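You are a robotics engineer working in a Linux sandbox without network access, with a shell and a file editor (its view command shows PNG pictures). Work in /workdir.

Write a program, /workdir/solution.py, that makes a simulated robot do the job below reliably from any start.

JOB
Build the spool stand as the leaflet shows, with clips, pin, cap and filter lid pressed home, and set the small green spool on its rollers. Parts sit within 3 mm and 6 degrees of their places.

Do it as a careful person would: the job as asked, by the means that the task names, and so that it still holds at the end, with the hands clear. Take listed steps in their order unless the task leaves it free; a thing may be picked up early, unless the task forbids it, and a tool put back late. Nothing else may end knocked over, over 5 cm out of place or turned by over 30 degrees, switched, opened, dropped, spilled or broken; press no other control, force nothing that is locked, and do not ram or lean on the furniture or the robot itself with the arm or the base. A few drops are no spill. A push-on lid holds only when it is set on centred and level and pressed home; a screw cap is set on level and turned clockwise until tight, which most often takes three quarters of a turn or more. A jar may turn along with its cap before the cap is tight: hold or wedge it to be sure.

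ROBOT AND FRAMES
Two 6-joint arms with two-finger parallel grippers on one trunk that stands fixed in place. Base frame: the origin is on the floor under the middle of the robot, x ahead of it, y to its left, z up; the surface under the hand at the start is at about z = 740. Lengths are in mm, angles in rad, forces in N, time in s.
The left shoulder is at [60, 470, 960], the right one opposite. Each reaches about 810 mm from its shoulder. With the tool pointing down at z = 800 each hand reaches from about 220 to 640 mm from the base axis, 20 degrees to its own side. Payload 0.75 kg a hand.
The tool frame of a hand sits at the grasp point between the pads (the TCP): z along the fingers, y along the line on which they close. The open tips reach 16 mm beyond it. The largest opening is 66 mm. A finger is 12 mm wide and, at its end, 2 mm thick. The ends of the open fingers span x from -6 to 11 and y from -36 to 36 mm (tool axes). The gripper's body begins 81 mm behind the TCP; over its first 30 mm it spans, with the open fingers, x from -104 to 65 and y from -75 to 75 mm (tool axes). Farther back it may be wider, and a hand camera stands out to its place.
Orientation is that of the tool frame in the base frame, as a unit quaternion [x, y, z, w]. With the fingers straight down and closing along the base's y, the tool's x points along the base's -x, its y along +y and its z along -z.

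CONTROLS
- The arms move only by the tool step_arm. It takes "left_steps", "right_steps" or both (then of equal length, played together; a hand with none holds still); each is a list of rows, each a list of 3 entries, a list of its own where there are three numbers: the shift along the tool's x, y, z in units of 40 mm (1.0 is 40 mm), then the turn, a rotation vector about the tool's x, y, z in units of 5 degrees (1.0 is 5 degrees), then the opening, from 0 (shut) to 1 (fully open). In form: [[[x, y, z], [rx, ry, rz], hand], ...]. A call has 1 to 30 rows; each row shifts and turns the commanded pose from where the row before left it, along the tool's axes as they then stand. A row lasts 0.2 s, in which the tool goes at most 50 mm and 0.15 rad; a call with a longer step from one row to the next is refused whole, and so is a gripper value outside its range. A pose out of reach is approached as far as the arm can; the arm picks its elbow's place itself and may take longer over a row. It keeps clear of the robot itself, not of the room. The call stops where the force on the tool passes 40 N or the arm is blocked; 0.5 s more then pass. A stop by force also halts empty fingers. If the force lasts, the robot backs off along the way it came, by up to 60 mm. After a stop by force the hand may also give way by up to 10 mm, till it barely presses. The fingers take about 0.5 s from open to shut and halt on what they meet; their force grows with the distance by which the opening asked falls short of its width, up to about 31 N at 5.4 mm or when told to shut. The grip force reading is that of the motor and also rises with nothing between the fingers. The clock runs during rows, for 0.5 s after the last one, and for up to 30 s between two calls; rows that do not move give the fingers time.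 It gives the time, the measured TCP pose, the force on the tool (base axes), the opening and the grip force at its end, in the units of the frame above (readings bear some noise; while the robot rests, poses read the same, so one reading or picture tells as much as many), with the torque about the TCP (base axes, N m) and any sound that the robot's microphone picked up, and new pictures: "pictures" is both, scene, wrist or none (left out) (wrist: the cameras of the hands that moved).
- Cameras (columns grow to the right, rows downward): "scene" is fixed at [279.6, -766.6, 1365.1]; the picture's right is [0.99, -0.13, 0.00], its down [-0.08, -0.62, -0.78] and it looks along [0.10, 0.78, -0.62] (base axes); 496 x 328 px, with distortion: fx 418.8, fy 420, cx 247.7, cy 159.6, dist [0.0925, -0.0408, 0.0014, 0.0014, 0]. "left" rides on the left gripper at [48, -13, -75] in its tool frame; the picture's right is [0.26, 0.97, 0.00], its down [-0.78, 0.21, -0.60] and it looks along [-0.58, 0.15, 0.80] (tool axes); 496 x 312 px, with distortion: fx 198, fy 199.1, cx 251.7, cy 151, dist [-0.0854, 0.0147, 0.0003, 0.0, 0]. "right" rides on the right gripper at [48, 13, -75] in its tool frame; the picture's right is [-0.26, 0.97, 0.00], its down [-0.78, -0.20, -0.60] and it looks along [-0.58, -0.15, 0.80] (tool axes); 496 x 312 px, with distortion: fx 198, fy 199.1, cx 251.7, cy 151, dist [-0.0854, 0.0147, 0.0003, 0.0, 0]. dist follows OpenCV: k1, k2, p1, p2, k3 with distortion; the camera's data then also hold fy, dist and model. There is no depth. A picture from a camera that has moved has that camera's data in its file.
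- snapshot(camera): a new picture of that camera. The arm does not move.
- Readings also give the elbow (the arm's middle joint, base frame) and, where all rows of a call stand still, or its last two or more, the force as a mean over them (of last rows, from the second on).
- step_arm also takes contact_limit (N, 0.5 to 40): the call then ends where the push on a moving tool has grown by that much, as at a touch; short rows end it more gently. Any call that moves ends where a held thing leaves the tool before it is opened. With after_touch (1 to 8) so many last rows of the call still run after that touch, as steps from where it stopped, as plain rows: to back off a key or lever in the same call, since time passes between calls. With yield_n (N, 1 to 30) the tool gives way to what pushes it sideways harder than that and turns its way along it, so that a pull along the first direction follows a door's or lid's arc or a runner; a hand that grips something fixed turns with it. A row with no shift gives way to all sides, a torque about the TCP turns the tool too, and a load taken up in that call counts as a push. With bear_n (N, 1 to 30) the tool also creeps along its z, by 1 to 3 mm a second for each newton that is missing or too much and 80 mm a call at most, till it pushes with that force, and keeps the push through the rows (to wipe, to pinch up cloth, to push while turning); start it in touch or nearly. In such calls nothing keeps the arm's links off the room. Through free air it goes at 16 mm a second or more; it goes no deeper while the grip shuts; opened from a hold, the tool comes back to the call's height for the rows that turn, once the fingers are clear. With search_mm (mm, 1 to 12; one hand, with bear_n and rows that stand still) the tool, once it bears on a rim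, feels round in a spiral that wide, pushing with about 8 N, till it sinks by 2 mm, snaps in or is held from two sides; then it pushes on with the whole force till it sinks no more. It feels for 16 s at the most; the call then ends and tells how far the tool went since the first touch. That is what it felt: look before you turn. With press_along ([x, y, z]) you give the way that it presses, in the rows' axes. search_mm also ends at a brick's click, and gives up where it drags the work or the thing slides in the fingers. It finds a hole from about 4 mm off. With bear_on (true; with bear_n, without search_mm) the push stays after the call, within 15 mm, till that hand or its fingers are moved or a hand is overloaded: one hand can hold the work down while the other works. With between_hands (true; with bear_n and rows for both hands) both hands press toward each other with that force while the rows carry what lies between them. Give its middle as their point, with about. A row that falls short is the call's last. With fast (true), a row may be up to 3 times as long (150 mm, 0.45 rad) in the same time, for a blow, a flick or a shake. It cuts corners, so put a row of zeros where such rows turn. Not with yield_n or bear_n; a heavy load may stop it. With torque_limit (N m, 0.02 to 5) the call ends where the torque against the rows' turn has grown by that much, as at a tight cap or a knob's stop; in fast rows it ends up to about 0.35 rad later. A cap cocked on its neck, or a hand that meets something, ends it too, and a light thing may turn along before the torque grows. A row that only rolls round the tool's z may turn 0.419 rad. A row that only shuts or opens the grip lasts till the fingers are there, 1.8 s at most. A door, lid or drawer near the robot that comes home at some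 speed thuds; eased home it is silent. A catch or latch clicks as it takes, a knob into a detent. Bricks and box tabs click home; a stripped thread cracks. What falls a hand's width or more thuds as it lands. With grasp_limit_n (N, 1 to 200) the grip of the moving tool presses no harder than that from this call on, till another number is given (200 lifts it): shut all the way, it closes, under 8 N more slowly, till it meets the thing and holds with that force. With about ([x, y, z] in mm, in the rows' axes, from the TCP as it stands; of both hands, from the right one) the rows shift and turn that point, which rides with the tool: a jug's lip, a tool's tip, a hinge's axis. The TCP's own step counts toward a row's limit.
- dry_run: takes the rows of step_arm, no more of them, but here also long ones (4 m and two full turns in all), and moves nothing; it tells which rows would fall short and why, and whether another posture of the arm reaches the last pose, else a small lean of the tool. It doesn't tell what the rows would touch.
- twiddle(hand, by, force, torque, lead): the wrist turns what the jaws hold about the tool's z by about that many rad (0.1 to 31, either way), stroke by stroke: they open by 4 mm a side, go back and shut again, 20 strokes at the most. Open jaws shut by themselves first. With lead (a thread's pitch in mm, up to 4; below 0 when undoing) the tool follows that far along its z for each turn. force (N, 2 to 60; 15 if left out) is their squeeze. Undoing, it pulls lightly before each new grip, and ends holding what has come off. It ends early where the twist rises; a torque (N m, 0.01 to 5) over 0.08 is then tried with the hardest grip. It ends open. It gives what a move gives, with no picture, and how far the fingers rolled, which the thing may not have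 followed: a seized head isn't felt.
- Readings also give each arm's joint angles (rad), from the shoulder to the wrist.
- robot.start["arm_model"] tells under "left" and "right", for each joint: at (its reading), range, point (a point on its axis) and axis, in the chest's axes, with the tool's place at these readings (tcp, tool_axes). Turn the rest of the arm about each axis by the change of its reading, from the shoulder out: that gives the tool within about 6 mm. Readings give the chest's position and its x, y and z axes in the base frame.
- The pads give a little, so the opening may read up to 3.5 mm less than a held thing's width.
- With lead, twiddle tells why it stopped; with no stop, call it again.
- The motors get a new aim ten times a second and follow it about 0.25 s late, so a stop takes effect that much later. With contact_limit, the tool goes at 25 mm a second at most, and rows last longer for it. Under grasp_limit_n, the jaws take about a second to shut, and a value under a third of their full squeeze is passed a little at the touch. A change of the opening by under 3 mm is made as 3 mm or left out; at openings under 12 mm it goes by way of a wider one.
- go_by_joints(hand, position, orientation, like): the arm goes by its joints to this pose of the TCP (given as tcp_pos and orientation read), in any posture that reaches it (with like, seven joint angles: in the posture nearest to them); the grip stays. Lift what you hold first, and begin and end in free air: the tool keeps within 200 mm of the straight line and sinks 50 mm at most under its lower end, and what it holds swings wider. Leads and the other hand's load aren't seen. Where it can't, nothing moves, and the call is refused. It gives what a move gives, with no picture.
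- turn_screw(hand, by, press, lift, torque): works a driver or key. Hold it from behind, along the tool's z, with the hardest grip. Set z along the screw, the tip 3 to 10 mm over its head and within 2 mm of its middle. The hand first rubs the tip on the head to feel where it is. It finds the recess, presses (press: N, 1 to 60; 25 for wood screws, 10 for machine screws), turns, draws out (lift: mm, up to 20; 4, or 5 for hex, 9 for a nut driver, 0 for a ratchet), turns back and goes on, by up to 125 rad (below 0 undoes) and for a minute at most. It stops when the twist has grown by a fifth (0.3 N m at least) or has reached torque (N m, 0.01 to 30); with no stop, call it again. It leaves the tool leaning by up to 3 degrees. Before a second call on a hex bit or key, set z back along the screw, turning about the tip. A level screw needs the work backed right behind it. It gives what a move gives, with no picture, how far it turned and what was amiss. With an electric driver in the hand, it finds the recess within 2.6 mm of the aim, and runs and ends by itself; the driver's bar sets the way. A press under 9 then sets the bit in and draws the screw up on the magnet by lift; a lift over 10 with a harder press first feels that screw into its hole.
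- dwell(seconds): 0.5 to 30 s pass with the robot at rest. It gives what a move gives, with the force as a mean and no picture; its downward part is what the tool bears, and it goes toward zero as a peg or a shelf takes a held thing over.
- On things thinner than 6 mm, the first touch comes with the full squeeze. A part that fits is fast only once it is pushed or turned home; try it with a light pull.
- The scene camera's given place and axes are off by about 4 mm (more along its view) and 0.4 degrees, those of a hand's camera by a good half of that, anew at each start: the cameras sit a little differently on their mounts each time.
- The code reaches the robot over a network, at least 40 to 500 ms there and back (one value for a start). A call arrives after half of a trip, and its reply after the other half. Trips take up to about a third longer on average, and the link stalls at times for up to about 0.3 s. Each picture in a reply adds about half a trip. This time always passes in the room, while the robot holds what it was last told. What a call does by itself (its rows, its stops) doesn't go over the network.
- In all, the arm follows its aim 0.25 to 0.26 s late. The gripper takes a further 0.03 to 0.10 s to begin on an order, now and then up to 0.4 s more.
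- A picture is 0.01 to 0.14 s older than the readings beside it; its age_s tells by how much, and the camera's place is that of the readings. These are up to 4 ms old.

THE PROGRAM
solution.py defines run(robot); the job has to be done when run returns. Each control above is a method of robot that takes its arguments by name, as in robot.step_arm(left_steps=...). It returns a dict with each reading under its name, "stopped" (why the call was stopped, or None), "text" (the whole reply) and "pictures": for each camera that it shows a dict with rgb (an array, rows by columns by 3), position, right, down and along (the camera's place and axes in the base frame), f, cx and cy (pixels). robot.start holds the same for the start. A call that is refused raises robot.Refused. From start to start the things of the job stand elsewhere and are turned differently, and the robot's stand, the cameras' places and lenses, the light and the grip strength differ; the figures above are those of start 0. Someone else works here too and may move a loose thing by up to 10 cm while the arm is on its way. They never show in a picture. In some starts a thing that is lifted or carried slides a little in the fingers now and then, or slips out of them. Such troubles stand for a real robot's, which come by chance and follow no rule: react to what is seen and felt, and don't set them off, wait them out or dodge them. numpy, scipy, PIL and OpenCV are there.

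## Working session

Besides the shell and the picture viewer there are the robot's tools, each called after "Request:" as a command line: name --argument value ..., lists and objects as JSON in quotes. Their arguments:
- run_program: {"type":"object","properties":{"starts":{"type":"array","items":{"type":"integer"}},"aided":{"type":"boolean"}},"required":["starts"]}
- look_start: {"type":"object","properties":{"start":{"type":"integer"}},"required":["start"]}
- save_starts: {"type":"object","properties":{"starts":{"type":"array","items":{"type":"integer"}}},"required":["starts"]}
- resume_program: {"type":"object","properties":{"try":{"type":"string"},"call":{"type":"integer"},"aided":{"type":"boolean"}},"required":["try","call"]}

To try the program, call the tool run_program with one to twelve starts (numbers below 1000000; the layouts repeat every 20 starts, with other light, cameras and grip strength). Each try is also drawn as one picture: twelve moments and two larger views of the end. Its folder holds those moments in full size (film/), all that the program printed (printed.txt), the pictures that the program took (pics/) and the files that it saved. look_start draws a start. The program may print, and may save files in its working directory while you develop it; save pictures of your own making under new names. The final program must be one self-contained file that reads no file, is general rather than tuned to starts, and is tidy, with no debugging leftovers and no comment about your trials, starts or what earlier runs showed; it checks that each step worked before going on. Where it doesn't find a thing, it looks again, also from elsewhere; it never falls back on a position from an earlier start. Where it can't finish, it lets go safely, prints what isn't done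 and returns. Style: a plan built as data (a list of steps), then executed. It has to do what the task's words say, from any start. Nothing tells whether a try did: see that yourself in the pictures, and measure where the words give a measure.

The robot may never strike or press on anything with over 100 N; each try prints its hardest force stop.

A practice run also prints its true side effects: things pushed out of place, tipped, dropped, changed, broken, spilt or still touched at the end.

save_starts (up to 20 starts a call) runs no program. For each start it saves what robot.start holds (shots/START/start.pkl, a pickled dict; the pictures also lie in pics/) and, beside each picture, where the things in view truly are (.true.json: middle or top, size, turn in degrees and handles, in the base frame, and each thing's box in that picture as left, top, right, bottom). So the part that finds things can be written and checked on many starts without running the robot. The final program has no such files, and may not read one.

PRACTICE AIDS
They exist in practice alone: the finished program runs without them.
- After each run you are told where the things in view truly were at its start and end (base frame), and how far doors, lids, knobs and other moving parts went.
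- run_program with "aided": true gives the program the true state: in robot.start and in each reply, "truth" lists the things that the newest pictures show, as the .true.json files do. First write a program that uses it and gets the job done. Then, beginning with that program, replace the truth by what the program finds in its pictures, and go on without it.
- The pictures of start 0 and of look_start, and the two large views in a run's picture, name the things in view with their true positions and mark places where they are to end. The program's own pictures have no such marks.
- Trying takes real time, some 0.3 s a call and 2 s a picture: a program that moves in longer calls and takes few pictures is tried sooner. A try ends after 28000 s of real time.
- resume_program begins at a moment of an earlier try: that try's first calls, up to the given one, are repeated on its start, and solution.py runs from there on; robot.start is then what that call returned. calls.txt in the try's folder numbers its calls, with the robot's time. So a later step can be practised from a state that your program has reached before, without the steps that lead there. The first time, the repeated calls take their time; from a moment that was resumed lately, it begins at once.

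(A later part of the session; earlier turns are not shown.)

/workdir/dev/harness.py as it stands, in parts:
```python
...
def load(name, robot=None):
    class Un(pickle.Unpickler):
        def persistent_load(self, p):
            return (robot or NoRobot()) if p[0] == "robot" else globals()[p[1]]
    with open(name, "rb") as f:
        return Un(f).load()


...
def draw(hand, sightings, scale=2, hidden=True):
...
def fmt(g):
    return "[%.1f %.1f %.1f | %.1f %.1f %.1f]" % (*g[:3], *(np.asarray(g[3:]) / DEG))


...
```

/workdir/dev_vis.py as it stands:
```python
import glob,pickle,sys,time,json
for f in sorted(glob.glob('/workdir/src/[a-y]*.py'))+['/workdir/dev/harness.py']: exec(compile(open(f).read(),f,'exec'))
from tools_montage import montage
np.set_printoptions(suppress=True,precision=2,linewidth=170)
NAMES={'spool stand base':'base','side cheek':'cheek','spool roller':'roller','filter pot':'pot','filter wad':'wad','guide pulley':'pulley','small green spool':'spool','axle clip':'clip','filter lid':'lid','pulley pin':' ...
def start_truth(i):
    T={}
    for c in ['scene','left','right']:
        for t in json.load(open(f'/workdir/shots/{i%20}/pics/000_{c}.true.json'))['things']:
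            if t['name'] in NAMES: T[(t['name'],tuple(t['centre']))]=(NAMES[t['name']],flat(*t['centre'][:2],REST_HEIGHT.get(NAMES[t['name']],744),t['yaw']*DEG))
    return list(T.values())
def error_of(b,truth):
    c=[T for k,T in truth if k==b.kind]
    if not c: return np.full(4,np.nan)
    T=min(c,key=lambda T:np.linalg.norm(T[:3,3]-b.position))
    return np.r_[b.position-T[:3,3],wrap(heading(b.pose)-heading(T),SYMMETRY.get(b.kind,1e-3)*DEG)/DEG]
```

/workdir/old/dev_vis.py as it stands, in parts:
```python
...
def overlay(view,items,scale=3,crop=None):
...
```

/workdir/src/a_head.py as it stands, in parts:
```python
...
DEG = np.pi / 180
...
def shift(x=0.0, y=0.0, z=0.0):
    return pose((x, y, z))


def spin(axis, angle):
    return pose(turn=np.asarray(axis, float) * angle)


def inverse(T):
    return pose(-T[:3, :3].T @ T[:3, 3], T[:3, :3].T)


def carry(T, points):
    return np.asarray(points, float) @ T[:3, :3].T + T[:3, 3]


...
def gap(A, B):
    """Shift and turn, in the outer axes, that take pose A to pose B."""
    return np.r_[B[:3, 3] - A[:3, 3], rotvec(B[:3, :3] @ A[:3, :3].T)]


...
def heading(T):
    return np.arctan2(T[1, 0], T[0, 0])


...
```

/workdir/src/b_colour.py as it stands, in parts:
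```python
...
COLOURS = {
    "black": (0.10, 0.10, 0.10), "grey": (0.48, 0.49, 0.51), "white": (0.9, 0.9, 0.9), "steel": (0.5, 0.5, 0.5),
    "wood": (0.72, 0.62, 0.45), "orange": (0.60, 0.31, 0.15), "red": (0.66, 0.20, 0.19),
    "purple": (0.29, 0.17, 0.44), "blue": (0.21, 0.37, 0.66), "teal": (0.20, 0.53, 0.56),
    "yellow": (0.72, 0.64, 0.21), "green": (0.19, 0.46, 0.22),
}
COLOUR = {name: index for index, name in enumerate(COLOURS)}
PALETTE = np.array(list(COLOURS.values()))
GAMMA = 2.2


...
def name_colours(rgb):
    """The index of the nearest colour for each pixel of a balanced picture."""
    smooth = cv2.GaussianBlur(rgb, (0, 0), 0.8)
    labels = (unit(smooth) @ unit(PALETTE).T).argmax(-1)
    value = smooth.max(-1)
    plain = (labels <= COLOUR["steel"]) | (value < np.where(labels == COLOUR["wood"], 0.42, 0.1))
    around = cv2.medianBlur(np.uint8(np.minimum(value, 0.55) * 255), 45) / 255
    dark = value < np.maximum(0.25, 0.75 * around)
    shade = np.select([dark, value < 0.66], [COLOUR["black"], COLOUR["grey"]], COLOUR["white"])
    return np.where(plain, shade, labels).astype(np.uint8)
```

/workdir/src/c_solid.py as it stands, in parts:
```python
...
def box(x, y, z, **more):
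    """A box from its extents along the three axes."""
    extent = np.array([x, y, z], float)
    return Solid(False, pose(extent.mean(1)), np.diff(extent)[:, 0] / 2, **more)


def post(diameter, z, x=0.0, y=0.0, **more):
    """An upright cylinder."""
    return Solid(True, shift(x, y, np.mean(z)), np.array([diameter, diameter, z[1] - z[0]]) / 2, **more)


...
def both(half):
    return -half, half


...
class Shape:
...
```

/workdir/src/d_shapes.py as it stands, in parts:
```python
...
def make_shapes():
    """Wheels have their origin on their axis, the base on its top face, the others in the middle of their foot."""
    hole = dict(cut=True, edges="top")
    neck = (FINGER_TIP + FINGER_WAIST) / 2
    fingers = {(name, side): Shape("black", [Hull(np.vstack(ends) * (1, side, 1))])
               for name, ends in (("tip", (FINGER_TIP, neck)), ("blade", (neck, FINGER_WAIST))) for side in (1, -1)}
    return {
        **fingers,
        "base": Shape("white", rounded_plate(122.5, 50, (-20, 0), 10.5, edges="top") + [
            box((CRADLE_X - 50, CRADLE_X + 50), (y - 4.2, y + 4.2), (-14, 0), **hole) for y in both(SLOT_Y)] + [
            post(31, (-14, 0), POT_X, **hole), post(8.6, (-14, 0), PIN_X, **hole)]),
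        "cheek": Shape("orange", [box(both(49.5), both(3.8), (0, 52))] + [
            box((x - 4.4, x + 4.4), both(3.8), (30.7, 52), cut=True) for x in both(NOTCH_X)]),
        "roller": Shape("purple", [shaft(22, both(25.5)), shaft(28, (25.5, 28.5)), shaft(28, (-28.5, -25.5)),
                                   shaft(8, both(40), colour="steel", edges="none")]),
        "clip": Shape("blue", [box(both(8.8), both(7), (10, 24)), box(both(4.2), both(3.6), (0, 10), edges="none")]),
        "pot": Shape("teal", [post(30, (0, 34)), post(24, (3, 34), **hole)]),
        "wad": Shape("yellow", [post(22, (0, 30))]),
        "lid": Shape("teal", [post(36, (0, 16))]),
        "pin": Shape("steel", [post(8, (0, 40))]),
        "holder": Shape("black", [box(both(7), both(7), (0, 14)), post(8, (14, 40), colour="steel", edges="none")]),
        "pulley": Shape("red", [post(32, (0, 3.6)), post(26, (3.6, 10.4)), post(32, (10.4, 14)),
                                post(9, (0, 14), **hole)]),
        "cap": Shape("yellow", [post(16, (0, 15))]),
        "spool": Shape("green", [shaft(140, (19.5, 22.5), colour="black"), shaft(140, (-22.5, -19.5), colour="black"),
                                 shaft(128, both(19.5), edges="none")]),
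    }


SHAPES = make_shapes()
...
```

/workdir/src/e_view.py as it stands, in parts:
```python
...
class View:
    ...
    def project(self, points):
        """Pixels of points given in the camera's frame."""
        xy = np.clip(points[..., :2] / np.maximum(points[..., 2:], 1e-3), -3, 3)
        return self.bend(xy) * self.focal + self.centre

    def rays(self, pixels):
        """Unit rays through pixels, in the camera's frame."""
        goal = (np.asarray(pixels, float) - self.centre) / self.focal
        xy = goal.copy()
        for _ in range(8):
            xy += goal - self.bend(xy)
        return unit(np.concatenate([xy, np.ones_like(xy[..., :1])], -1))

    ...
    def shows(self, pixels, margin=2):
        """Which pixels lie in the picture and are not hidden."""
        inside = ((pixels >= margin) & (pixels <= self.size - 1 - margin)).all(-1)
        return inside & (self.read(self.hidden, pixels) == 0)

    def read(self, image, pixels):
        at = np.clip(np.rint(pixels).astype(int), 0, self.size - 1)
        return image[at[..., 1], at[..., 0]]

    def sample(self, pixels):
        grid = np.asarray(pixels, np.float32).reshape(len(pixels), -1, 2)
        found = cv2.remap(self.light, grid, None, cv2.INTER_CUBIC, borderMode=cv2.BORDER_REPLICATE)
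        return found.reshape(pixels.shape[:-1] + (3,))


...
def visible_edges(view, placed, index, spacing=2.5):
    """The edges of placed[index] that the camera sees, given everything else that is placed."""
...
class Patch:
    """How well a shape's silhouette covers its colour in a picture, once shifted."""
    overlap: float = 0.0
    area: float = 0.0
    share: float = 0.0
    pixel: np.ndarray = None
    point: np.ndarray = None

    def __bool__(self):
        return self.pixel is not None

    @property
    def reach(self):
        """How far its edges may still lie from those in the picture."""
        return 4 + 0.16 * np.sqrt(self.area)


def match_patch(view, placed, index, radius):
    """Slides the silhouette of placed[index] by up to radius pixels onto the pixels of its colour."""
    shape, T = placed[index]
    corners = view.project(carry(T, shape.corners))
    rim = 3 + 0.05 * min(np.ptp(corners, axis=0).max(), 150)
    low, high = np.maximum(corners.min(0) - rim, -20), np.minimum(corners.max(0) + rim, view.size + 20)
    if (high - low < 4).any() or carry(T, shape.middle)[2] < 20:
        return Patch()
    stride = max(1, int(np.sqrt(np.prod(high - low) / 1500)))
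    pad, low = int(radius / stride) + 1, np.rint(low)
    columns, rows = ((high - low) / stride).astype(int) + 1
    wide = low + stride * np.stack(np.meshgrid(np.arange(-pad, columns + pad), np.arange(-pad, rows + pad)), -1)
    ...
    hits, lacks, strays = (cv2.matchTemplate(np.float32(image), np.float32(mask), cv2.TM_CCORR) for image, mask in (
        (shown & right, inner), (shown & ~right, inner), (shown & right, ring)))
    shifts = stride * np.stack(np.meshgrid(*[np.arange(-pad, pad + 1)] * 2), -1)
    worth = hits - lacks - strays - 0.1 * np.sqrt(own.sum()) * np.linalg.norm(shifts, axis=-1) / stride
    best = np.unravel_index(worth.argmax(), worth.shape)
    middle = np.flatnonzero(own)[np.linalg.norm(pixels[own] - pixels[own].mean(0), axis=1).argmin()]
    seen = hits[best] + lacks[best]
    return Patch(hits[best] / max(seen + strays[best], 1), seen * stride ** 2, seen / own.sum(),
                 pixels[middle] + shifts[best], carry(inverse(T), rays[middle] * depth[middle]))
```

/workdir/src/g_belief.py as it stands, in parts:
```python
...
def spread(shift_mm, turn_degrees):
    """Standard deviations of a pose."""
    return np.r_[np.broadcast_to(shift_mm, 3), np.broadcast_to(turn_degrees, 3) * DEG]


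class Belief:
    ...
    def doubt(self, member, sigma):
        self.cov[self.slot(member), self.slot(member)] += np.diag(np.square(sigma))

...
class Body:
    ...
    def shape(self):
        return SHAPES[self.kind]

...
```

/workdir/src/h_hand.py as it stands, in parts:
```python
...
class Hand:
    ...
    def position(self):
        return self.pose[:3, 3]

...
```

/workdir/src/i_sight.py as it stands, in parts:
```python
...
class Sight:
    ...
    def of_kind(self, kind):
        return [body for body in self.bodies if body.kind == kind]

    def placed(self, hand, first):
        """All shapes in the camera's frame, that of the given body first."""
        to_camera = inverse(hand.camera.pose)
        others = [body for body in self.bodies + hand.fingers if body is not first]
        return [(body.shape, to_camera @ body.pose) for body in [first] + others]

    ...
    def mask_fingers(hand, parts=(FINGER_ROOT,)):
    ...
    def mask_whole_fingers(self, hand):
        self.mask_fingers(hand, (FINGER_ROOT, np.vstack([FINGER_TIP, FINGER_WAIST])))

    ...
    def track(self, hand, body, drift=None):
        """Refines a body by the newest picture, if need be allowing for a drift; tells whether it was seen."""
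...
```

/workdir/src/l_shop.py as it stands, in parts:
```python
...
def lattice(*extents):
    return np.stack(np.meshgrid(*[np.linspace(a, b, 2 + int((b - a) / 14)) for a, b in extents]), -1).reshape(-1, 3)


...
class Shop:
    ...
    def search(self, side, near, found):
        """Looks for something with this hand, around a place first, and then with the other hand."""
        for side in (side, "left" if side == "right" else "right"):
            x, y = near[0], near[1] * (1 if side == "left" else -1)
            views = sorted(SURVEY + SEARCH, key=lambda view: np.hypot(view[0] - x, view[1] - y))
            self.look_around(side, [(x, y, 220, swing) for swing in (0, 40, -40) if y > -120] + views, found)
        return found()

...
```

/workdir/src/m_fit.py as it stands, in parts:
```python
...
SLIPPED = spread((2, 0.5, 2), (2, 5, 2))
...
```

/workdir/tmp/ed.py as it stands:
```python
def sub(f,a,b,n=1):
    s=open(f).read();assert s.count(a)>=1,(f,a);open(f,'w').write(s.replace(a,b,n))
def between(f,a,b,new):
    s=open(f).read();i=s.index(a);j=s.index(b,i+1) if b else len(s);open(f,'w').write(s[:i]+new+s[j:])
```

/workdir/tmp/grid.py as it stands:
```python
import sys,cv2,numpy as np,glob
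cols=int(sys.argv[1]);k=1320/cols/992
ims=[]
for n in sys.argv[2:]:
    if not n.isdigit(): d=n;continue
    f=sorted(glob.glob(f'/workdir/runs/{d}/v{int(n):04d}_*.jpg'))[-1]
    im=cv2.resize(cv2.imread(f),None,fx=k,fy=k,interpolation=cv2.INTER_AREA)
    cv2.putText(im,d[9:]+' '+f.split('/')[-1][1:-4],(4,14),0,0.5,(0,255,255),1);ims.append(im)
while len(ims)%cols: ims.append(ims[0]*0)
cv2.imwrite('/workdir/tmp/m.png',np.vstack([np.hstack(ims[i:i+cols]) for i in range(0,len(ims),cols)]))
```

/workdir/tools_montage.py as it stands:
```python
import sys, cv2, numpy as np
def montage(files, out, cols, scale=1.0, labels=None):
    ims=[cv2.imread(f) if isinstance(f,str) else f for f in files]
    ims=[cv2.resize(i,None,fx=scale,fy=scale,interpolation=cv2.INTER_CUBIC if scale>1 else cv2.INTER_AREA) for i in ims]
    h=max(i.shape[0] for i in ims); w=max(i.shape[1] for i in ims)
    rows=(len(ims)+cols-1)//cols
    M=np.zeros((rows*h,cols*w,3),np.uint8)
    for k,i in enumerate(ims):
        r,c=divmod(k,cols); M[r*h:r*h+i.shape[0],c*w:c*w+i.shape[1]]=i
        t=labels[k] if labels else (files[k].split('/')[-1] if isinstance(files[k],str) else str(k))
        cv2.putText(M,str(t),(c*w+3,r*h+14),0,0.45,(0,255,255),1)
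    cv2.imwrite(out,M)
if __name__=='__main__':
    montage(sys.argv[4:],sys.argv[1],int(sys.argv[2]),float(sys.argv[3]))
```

```bash
cd /workdir && python3 tmp/survey.py v 023_start26 | cut -c1-100 | head -30 && python3 tmp/grid.py 2 tmp_start 6 13 14 15 && echo ok
```

```text
023_start26 95 92 99 -- -- 99 93 30  3 99 89 98 err 3.8/9.2 yaw 12.2  MISS spool holder 10s
6 found base [438.54  65.16 760.  ] 0.94
6 found clip [ 393.49 -281.2   744.  ] 0.84
6 found clip [ 398.06 -227.1   744.  ] 0.89
6 found clip [ 400.22 -173.58  744.  ] 0.87
6 found clip [ 405.08 -118.66  744.  ] 0.92
6 found wad [ 474.17 -200.01  743.99] 0.76
8 found pot [ 481.5  -128.53  744.01] 0.75
9 found lid [ 467.7  -275.18  743.99] 0.91
9 found cap [ 542.77 -282.18  744.  ] 0.74
10 found pulley [ 550.37 -207.87  744.01] 0.89
13 found roller [425.57 270.97 758.02] 0.46
16 found cheek [399.02 408.37 744.12] 0.50
16 found cheek [449.65 405.72 744.  ] 0.64
16 found roller [419.93 315.72 758.03] 0.64
ok
```

View /workdir/tmp/m.png

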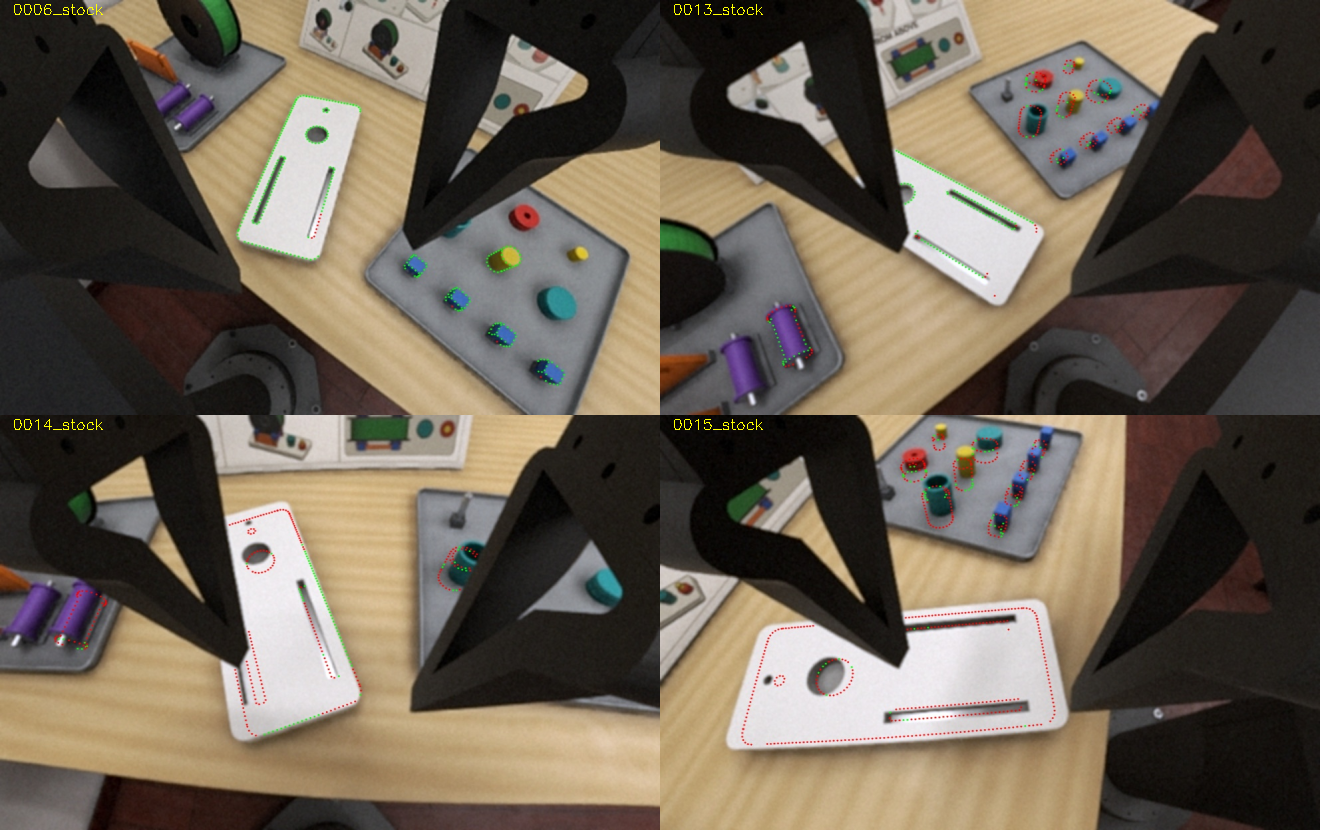

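```bash
cd /workdir && cat > tmp/t1.py <<'E'
exec(open('/workdir/dev_vis.py').read())
def lab(v):
    im=np.uint8(PALETTE[v.labels]*255)[::-1,::-1,::-1]
    return im
ims=[]
for f in ['022_start20/v0036_cheek_hover','022_start23/v0116_cheek_hover','022_start26/v0057_cheek_hover']:
    fs=glob.glob('runs/'+f.split('/')[0]+'/v*cheek_hover.pkl');n=int(f.split('/v')[1][:4])
    f=min(fs,key=lambda g:abs(int(g.split('/v')[1][:4])-n));shop=load(f);h=shop.hands[shop.working]
    ims.append(np.hstack([overlay(shop.sight,h,1),lab(h.view)]))
    b=min(shop.sight.of_kind('cheek'),key=lambda b:b.position[0])
    m=h.view.labels==COLOUR['orange']
    px=h.view.project(carry(inverse(h.camera.pose)@b.pose,lattice((-40,40),(-2,2),(5,45))))
    c=h.view.read(h.view.light,px)**(1/2.2);l=h.view.read(h.view.labels,px)
    print(f,np.median(c[l==COLOUR['orange']],0),np.bincount(l,minlength=12))
cv2.imwrite('tmp/m.png',np.vstack(ims))
E
python3 tmp/t1.py
```

```text
runs/022_start20/v0036_cheek_hover.pkl [0.12 0.06 0.05] [33  3  0  0  0 20  0  0  0  0  0  0]
runs/022_start23/v0116_cheek_hover.pkl [0.13 0.06 0.04] [28  6  0  0  0 22  0  0  0  0  0  0]
runs/022_start26/v0057_cheek_hover.pkl [0.11 0.06 0.04] [20  7  0  0  0 29  0  0  0  0  0  0]
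```

View /workdir/tmp/m.png

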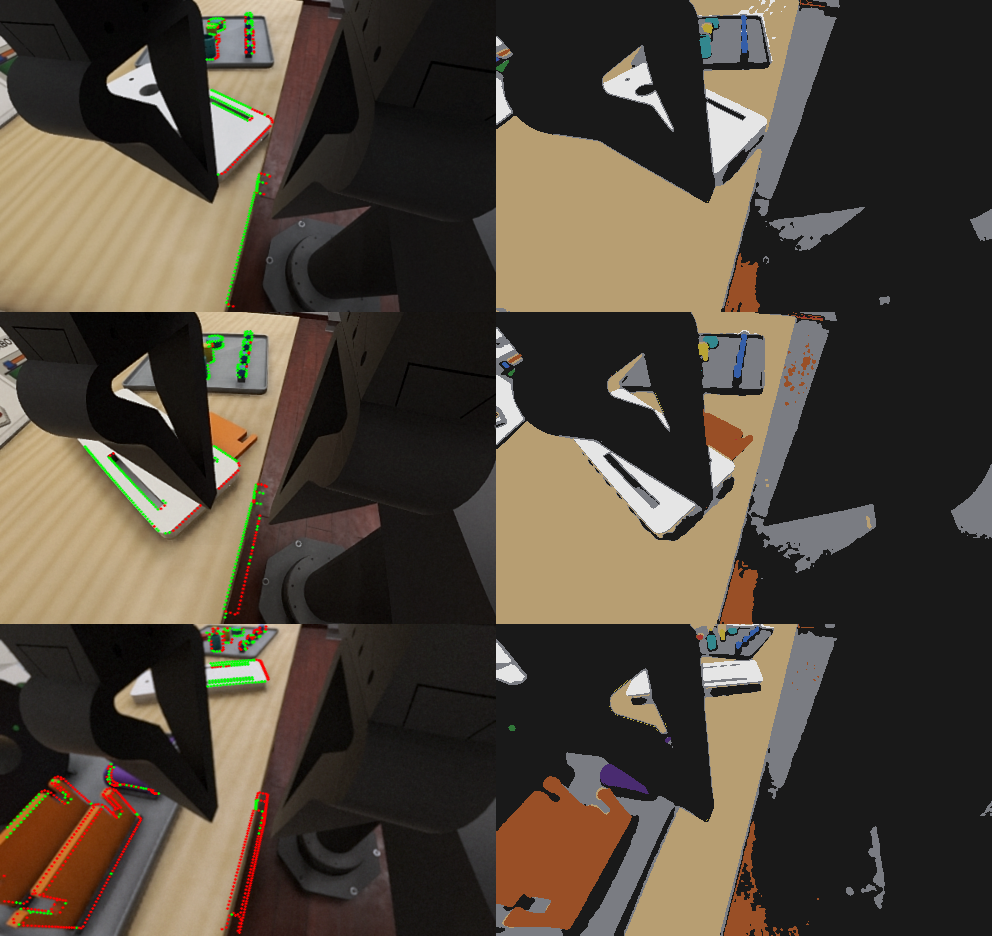

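```bash
cd /workdir && cat > tmp/crop.py <<'E'
exec(open('/workdir/dev_vis.py').read())
# crop.py kind half cols files...
kind=sys.argv[1].split(',');half=int(sys.argv[2]);cols=int(sys.argv[3]);k=1320//cols//(2*half) or 1
ims=[]
for f in sys.argv[4:]:
    shop=load(f);h=shop.hands[shop.working]
    bs=[b for b in shop.sight.bodies if b.kind in kind]
    b=min(bs,key=lambda b:np.linalg.norm(b.position-h.position))
    c=h.view.project(carry(inverse(h.camera.pose)@b.pose,b.shape.middle));c=(h.view.size-1-c).astype(int)
    im=overlay(shop.sight,h,k) if not os.environ.get('RAW') else draw(h,[],k)
    im=np.pad(im,((half*k,half*k),(half*k,half*k),(0,0)))[c[1]*k:(c[1]+2*half)*k,c[0]*k:(c[0]+2*half)*k].copy()
    cv2.putText(im,f.split('start')[1][:-4],(4,14),0,0.45,(0,255,255),1);ims.append(im)
while len(ims)%cols: ims.append(ims[0]*0)
cv2.imwrite('/workdir/tmp/m.png',np.vstack([np.hstack(ims[i:i+cols]) for i in range(0,len(ims),cols)]))
E
python3 tmp/crop.py holder,pin 55 4 $(for s in 20 24 27; do ls runs/022_start$s/v*holder_*.pkl | head -3; ls runs/022_start$s/v*pin_see.pkl 2>/dev/null| head -1 || true; done) && echo ok; grep -h -A9 '== pin' runs/022_start{20,24,27}/printed.txt | cut -c1-150
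```

```text
ok
284 == pin in its hole right price 13 lean 10/10
285 hover True 0.62 [-0.1 0.2 0.0 | -0.0 -0.0 2.0]
286 around True 0.69 [1.0 1.5 1.7 | 0.4 -0.3 0.5]
290 shut 0.0 17.7 False 0.14 [-1.0 -0.5 0.2 | -0.1 -0.0 0.3]
292 forget pin [ 509.9 -162.5  743.8]
pin in its hole, attempt 1: the part is not in the fingers
pin in its hole, attempt 2: the part is nowhere to be seen
Giving up: the part is nowhere to be seen. Not done: pin in its hole, pulley on the pin, cap on the pin, spool on the rollers.


--
216 == pin in its hole right price 5 lean 0/0
217 hover True 0.43 [0.7 0.6 -0.1 | 0.0 -0.0 2.9]
218 around True 0.42 [2.1 0.2 2.2 | 0.1 -0.3 2.0]
220 shut 6.4 33.0 True 0.63 [-0.1 -0.2 -0.4 | -0.1 0.1 3.1]
222 see 0.99 0.00 [1.0 2.0 45.7 | -0.1 -0.0 0.3] in hand [0.3 -0.4 0.4 | 0.0 0.1 -3.1]
223 see 0.94 0.00 [-0.5 0.1 23.9 | 0.0 -0.2 0.0] in hand [0.3 -0.4 0.4 | 0.0 0.1 -3.1]
224 try [0.9 1.7 14.3 | 0.7 -0.5 0.1] [-1.   0.3 12. ] 
226 see 0.96 0.00 [0.5 0.5 20.5 | 0.0 -0.2 -0.2] in hand [0.3 -0.4 0.4 | 0.0 0.1 -3.1]
227 try [1.4 1.4 14.1 | 0.4 -0.5 0.0] [-5.7 -3.6  9.8] 
228 search [-5.6 -7.4 6.8 | 0.1 -0.0 0.0] [ 0.1  0.6 10.3] the right tool went since the first touch: [-6.6, -8.8, -7.5] / stopped in row 2 (right ha
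--
294 == pin in its hole right price 6 lean 0/0
295 hover True 0.67 [0.4 -0.2 -0.0 | -0.0 -0.0 -2.7]
296 around True 0.43 [-0.3 -4.9 -2.2 | -0.3 0.1 2.1]
298 shut 6.6 33.2 True 0.72 [2.7 1.6 0.7 | 0.3 0.2 -1.3]
300 see 0.99 0.00 [-0.3 -1.6 52.3 | -0.1 -0.1 -0.1] in hand [-3.1 0.3 -0.7 | -0.4 -0.0 1.3]
301 see 0.93 0.00 [0.6 1.1 17.4 | 0.1 0.1 0.1] in hand [-3.1 0.3 -0.7 | -0.4 -0.0 1.3]
302 try [1.2 1.4 14.2 | 0.2 -0.2 -0.2] [ 3.2  3.1 10.4] 
304 see 0.87 0.00 [1.0 1.9 21.8 | 0.3 -0.1 -0.2] in hand [-3.1 0.3 -0.7 | -0.4 -0.0 1.3]
305 aim [0.6 0.0 16.6 | 0.0 -0.3 -0.0]
306 try [0.8 0.2 14.1 | 0.0 -0.3 0.0] [-11.  -10.3   9.5] 
```

View /workdir/tmp/m.png

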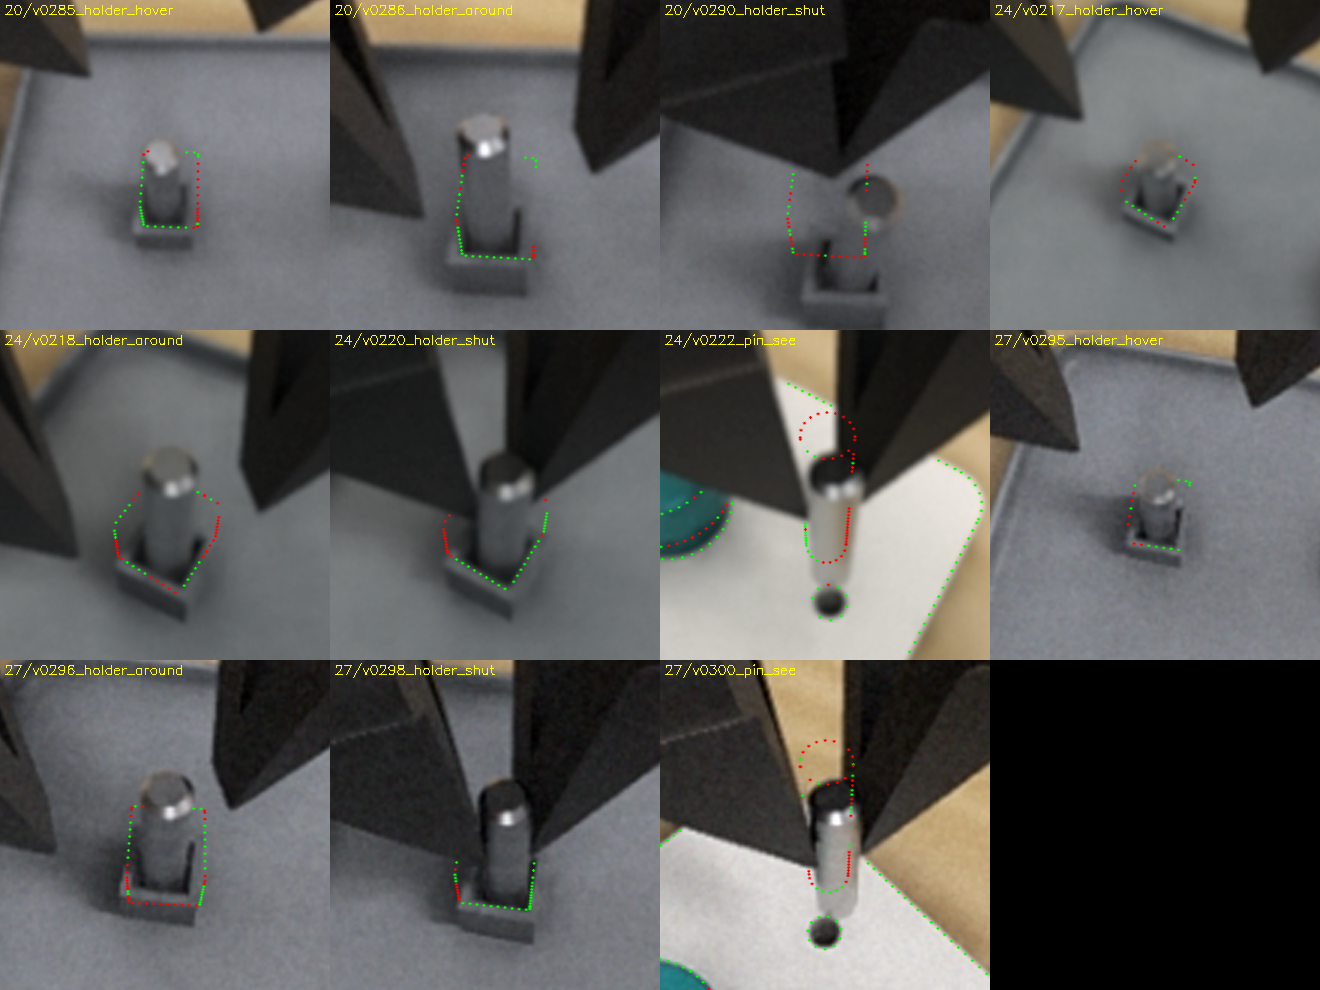

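```bash
cd /workdir && cat > tmp/t2.py <<'E'
exec(open('/workdir/dev_vis.py').read())
from scipy.optimize import minimize
def holder(w=7,i=5,h=12,top=40,c=0.9,r=4):
    return Shape("steel",[box(both(w),both(w),(0,h),colour="grey"),box(both(i),both(i),(h-1,h+0.05),colour="black",edges="top"),post(2*r,(0,top-c)),post(2*r-2*c,(top-c,top),edges="top")])
def slopes(view,e,at):
    a,b=(view.sample(at+k*e.normals) for k in (-0.7,0.7))
    s=((b-a)*e.filters).sum(-1)/(0.004+0.025*np.linalg.norm(a+b,axis=-1))
    return np.where(e.signed,s,np.abs(s))
cases=[]
for d in ['022_start20','022_start24','022_start27','021_start5']:
    for f in sorted(glob.glob(f'runs/{d}/v*holder_*.pkl'))[:3]:
        if 'shut' in f and '20' in d[4:]: continue
        shop=load(f);h=shop.hands[shop.working];b=min(shop.sight.of_kind('holder'),key=lambda b:np.linalg.norm(b.position-h.position))
        cases.append((f,shop,h,b))
SHAPES['holder']=holder()
ims=[]
for f,shop,h,b in cases:
    shop.sight.mask_whole_fingers(h);best=(-9,)
    T0=b.value.copy()
    for it in range(3):
      for dy in range(-12,13,4):
        b.value=T0@spin(Z,dy*DEG)
        pl=shop.sight.placed(h,b);e=visible_edges(h.view,pl,0,1.2);px=h.view.project(carry(pl[0][1],e.points))
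        sh=np.stack(np.meshgrid(*[np.arange(-16,16.1,1) if it==0 else np.arange(-2,2.1,.25)]*2),-1).reshape(-1,1,2)
        s=np.tanh(slopes(h.view,e,px+sh)/4).mean(1);k=s.argmax()
        if s[k]>best[0]:
            P=carry(b.pose,(0,0,20));C=h.camera.pose;p=h.view.project(carry(inverse(C),P))+sh[k,0];ray=C[:3,:3]@h.view.rays(p);Q=C[:3,3]+ray*(P[2]-C[2,3])/ray[2]
            best=(s[k],shift(*(Q-P))@b.value,np.median(s),len(px))
      T0=best[1];sc=best;best=(-9,)
    b.value=T0
    print(f[9:],'%.2f %.2f'%(sc[0],sc[2]),sc[3],b.position,heading(b.pose)/DEG)
    c=h.view.project(carry(inverse(h.camera.pose)@b.pose,b.shape.middle));c=(h.view.size-1-c).astype(int);k=4;half=40
    pl=shop.sight.placed(h,b);e=visible_edges(h.view,pl,0,2);e.search(h.view,pl[0][1],2)
    im=draw(h,[(b,e)],k);ims.append(np.pad(im,((half*k,half*k),(half*k,half*k),(0,0)))[c[1]*k:(c[1]+2*half)*k,c[0]*k:(c[0]+2*half)*k])
while len(ims)%4: ims.append(ims[0]*0)
cv2.imwrite('tmp/m.png',np.vstack([np.hstack(ims[i:i+4]) for i in range(0,len(ims),4)]))
E
python3 tmp/t2.py
```

```text
start20/v0285_holder_hover.pkl 0.77 0.54 145 [ 503.28 -163.16  743.74] 15.098180680843909
start20/v0286_holder_around.pkl 0.76 0.50 230 [ 501.94 -164.01  743.8 ] 15.578115126995185
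start24/v0217_holder_hover.pkl 0.70 0.51 99 [ 523.59 -274.91  743.89] 81.04135678051193
start24/v0218_holder_around.pkl 0.71 0.52 205 [ 523.03 -274.97  743.88] 86.93528315318548
start24/v0220_holder_shut.pkl 0.69 0.51 150 [ 523.41 -276.32  743.86] 89.97192525579051
start27/v0295_holder_hover.pkl 0.79 0.45 113 [ 482.45 -212.52  743.8 ] 6.984036536318038
start27/v0296_holder_around.pkl 0.81 0.49 242 [ 482.63 -211.59  743.8 ] 9.100054920648114
start27/v0298_holder_shut.pkl 0.91 0.52 126 [ 483.57 -213.95  743.86] 7.749459932796473
start5/v0209_holder_hover.pkl 0.88 0.50 209 [498.79 -89.82 743.94] 0.9292942386984645
start5/v0210_holder_around.pkl 0.77 0.49 265 [498.93 -89.47 743.88] 3.772872148813124
start5/v0212_holder_shut.pkl 0.66 0.38 171 [499.33 -89.43 743.85] 3.0527288398357646
```

View /workdir/tmp/m.png

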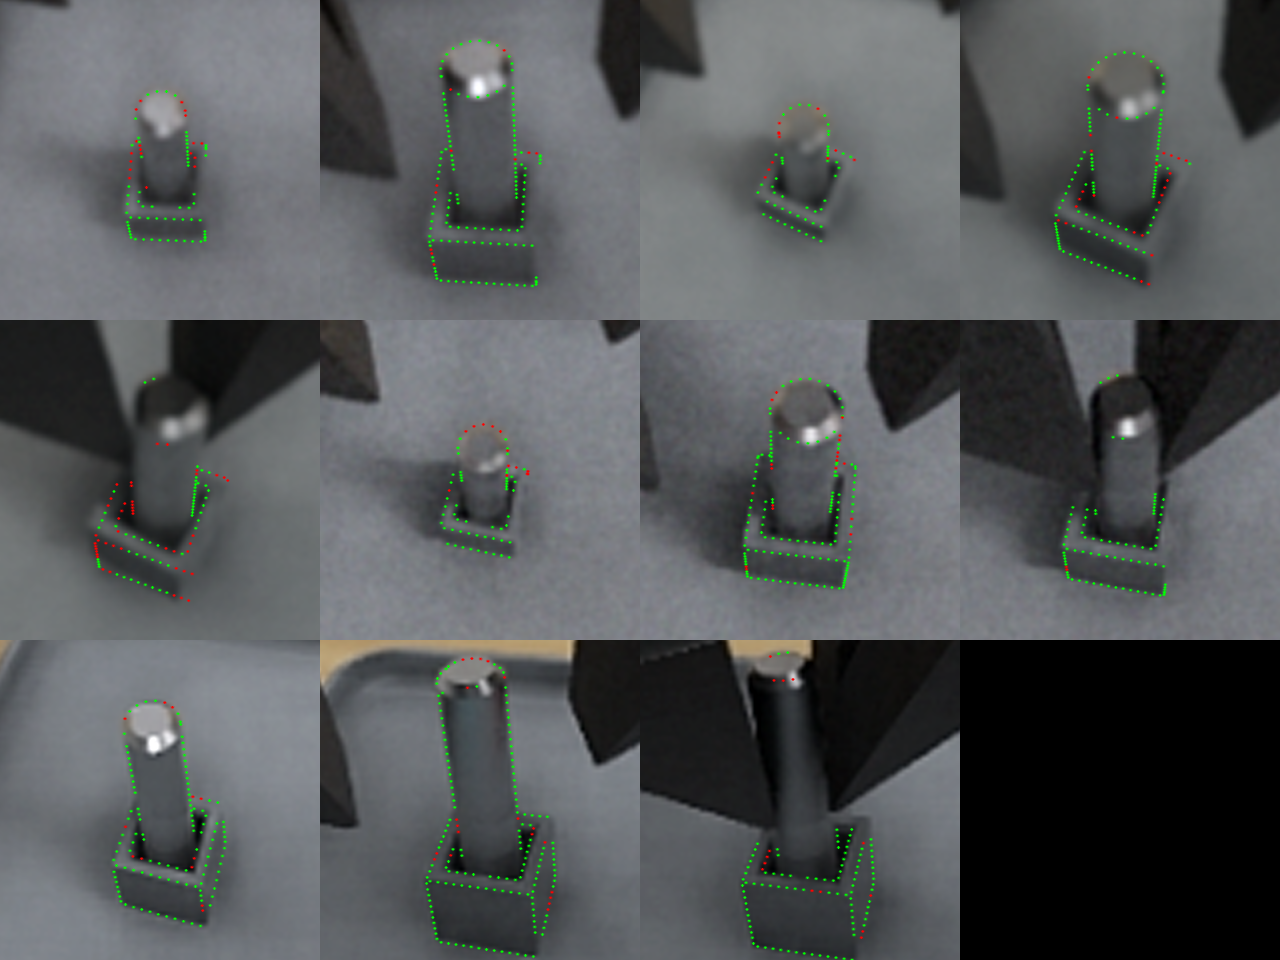

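```bash
cd /workdir && cp -r src old/src_b && python3 - <<'E'
exec(open('tmp/ed.py').read())
sub('src/b_colour.py','''GAMMA = 2.2
''','''DARKEST = np.array([{"wood": 0.42, "orange": 0.19, "red": 0.19}.get(name, 0.1) for name in COLOURS])
GAMMA = 2.2
''')
sub('src/b_colour.py','(value < np.where(labels == COLOUR["wood"], 0.42, 0.1))','(value < DARKEST[labels])')
between('src/d_shapes.py','        "pin": Shape','        "pulley"','''        "pin": Shape("steel", [post(8, (0.5, 39.2)), post(7.4, (39.2, 40), colour="black", edges="top")]),
        "holder": Shape("steel", [post(8, (0, 39.2)), box(both(7), both(7), (0, 12), colour="grey"),
                                  box(both(4.9), both(4.9), (11, 12.05), colour="black", edges="top")]),
''')
sub('src/e_view.py','''def match_patch(view, placed, index, radius):
    """Slides the silhouette of placed[index] by up to radius pixels onto the pixels of its colour."""
    shape, T = placed[index]
''','''def match_outline(view, placed, index, radius):
    """Slides the edges of placed[index] by up to radius pixels onto edges in the picture."""
    edges = visible_edges(view, placed, index, 1.5)
    if len(edges.points) < 12:
        return Patch()
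    pixels, steps = view.project(carry(placed[index][1], edges.points)), np.arange(-int(radius), int(radius) + 1)
    shifts = np.stack(np.meshgrid(steps, steps), -1).reshape(-1, 2)
    before, after = (view.sample(pixels + shifts[:, None] + k * edges.normals) for k in both(0.7))
    slope = ((after - before) * edges.filters).sum(-1) / (0.004 + 0.025 * np.linalg.norm(before + after, axis=-1))
    worth = (np.tanh(np.where(edges.signed, slope, np.abs(slope)) / 6) * view.shows(pixels + shifts[:, None])).mean(1)
    best = (worth - 0.08 * (shifts ** 2).sum(1) / radius ** 2).argmax()
    middle = edges.points.mean(0)
    return Patch(worth[best], np.prod(np.ptp(pixels, axis=0)), 1.0,
                 view.project(carry(placed[index][1], middle)) + shifts[best], middle, 2.5)


def match_patch(view, placed, index, radius):
    """Slides the silhouette of placed[index] by up to radius pixels onto the pixels of its colour."""
    shape, T = placed[index]
    if shape.colour == "steel":
        return match_outline(view, placed, index, min(radius, 24))
''')
sub('src/e_view.py','''    point: np.ndarray = None

    def __bool__(self):
        return self.pixel is not None

    @property
    def reach(self):
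        """How far its edges may still lie from those in the picture."""
        return 4 + 0.16 * np.sqrt(self.area)
''','''    point: np.ndarray = None
    reach: float = 4.0

    def __bool__(self):
        return self.pixel is not None
''')
sub('src/e_view.py','''    """How well a shape's silhouette covers its colour in a picture, once shifted."""''','''    """How well a shape covers its likeness in a picture once shifted, and how far its edges may then still be off."""''')
sub('src/e_view.py','''carry(inverse(T), rays[middle] * depth[middle]))''','''carry(inverse(T), rays[middle] * depth[middle]),
                 4 + 0.16 * stride * np.sqrt(seen))''')
E
cat > tmp/t3.py <<'E'
exec(open('/workdir/dev_vis.py').read())
ims=[]
fs=sorted(glob.glob('runs/022_start24/v*pin_see.pkl'))[:3]+sorted(glob.glob('runs/022_start27/v*pin_see.pkl'))[:7]+sorted(glob.glob('runs/021_start5/v*pin_see.pkl'))[:2]
for f in fs:
    shop=load(f);h=shop.hands[shop.working];b=shop.sight.of_kind('pin')[0]
    shop.belief.doubt(b,spread((3,0.3,0.5),(1,2,1)));v0=b.value
    shop.sight.mask_fingers(h);p=match_patch(h.view,shop.sight.placed(h,b),0,16)
    ok=shop.sight.track(h,b,SLIPPED if 0 else spread((2,0.5,2),(2,5,2)))
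    print(f[9:],'%.2f'%p.overlap,ok,'%.2f'%shop.sight.worth,fmt(gap(v0,b.value)),b.value[:3,3])
    c=h.view.project(carry(inverse(h.camera.pose)@b.pose,b.shape.middle));c=(h.view.size-1-c).astype(int);k=4;half=40
    pl=shop.sight.placed(h,b);e=visible_edges(h.view,pl,0,2);e.search(h.view,pl[0][1],2)
    im=draw(h,[(b,e)],k);ims.append(np.pad(im,((half*k,half*k),(half*k,half*k),(0,0)))[c[1]*k:(c[1]+2*half)*k,c[0]*k:(c[0]+2*half)*k])
while len(ims)%4: ims.append(ims[0]*0)
cv2.imwrite('tmp/m.png',np.vstack([np.hstack(ims[i:i+4]) for i in range(0,len(ims),4)]))
E
python3 tmp/t3.py
```

```text
start24/v0222_pin_see.pkl 0.60 True 0.94 [5.1 0.4 0.2 | 0.3 -1.6 0.1] [10.79  0.04 38.9 ]
start24/v0223_pin_see.pkl 0.42 False 0.31 [0.0 0.0 0.0 | 0.0 0.0 0.0] [ 5.7  -0.38 38.71]
start24/v0226_pin_see.pkl 0.40 False 0.11 [0.0 0.0 0.0 | 0.0 0.0 0.0] [ 5.7  -0.38 38.71]
start27/v0300_pin_see.pkl 0.65 True 0.92 [5.9 -0.3 0.2 | 1.7 -1.3 0.4] [ 8.13 -0.02 37.84]
start27/v0301_pin_see.pkl 0.53 True 0.67 [6.1 -0.2 0.2 | 1.9 -1.3 0.2] [ 8.35  0.09 37.82]
start27/v0304_pin_see.pkl 0.60 True 0.80 [6.7 -0.2 0.2 | 1.4 0.5 0.2] [ 9.    0.1  37.79]
start27/v0315_pin_see.pkl 0.56 True 0.61 [1.9 -0.3 0.2 | -0.0 4.3 0.2] [ 4.21 -0.   37.84]
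start27/v0327_pin_see.pkl 0.48 False 0.45 [0.0 0.0 0.0 | 0.0 0.0 0.0] [ 2.27  0.28 37.65]
start27/v0339_pin_see.pkl 0.49 False 0.21 [0.0 0.0 0.0 | 0.0 0.0 0.0] [ 2.27  0.28 37.65]
start27/v0352_pin_see.pkl 0.40 True 0.55 [8.3 -0.5 -0.2 | 2.4 0.5 0.2] [10.52 -0.22 37.43]
start5/v0214_pin_see.pkl 0.68 True 0.87 [-0.8 -0.5 0.1 | 0.4 -1.5 -0.2] [14.77 -0.38 36.68]
start5/v0215_pin_see.pkl 0.47 True 0.85 [0.7 -0.4 -0.3 | -0.3 1.9 0.1] [16.25 -0.21 36.21]
```

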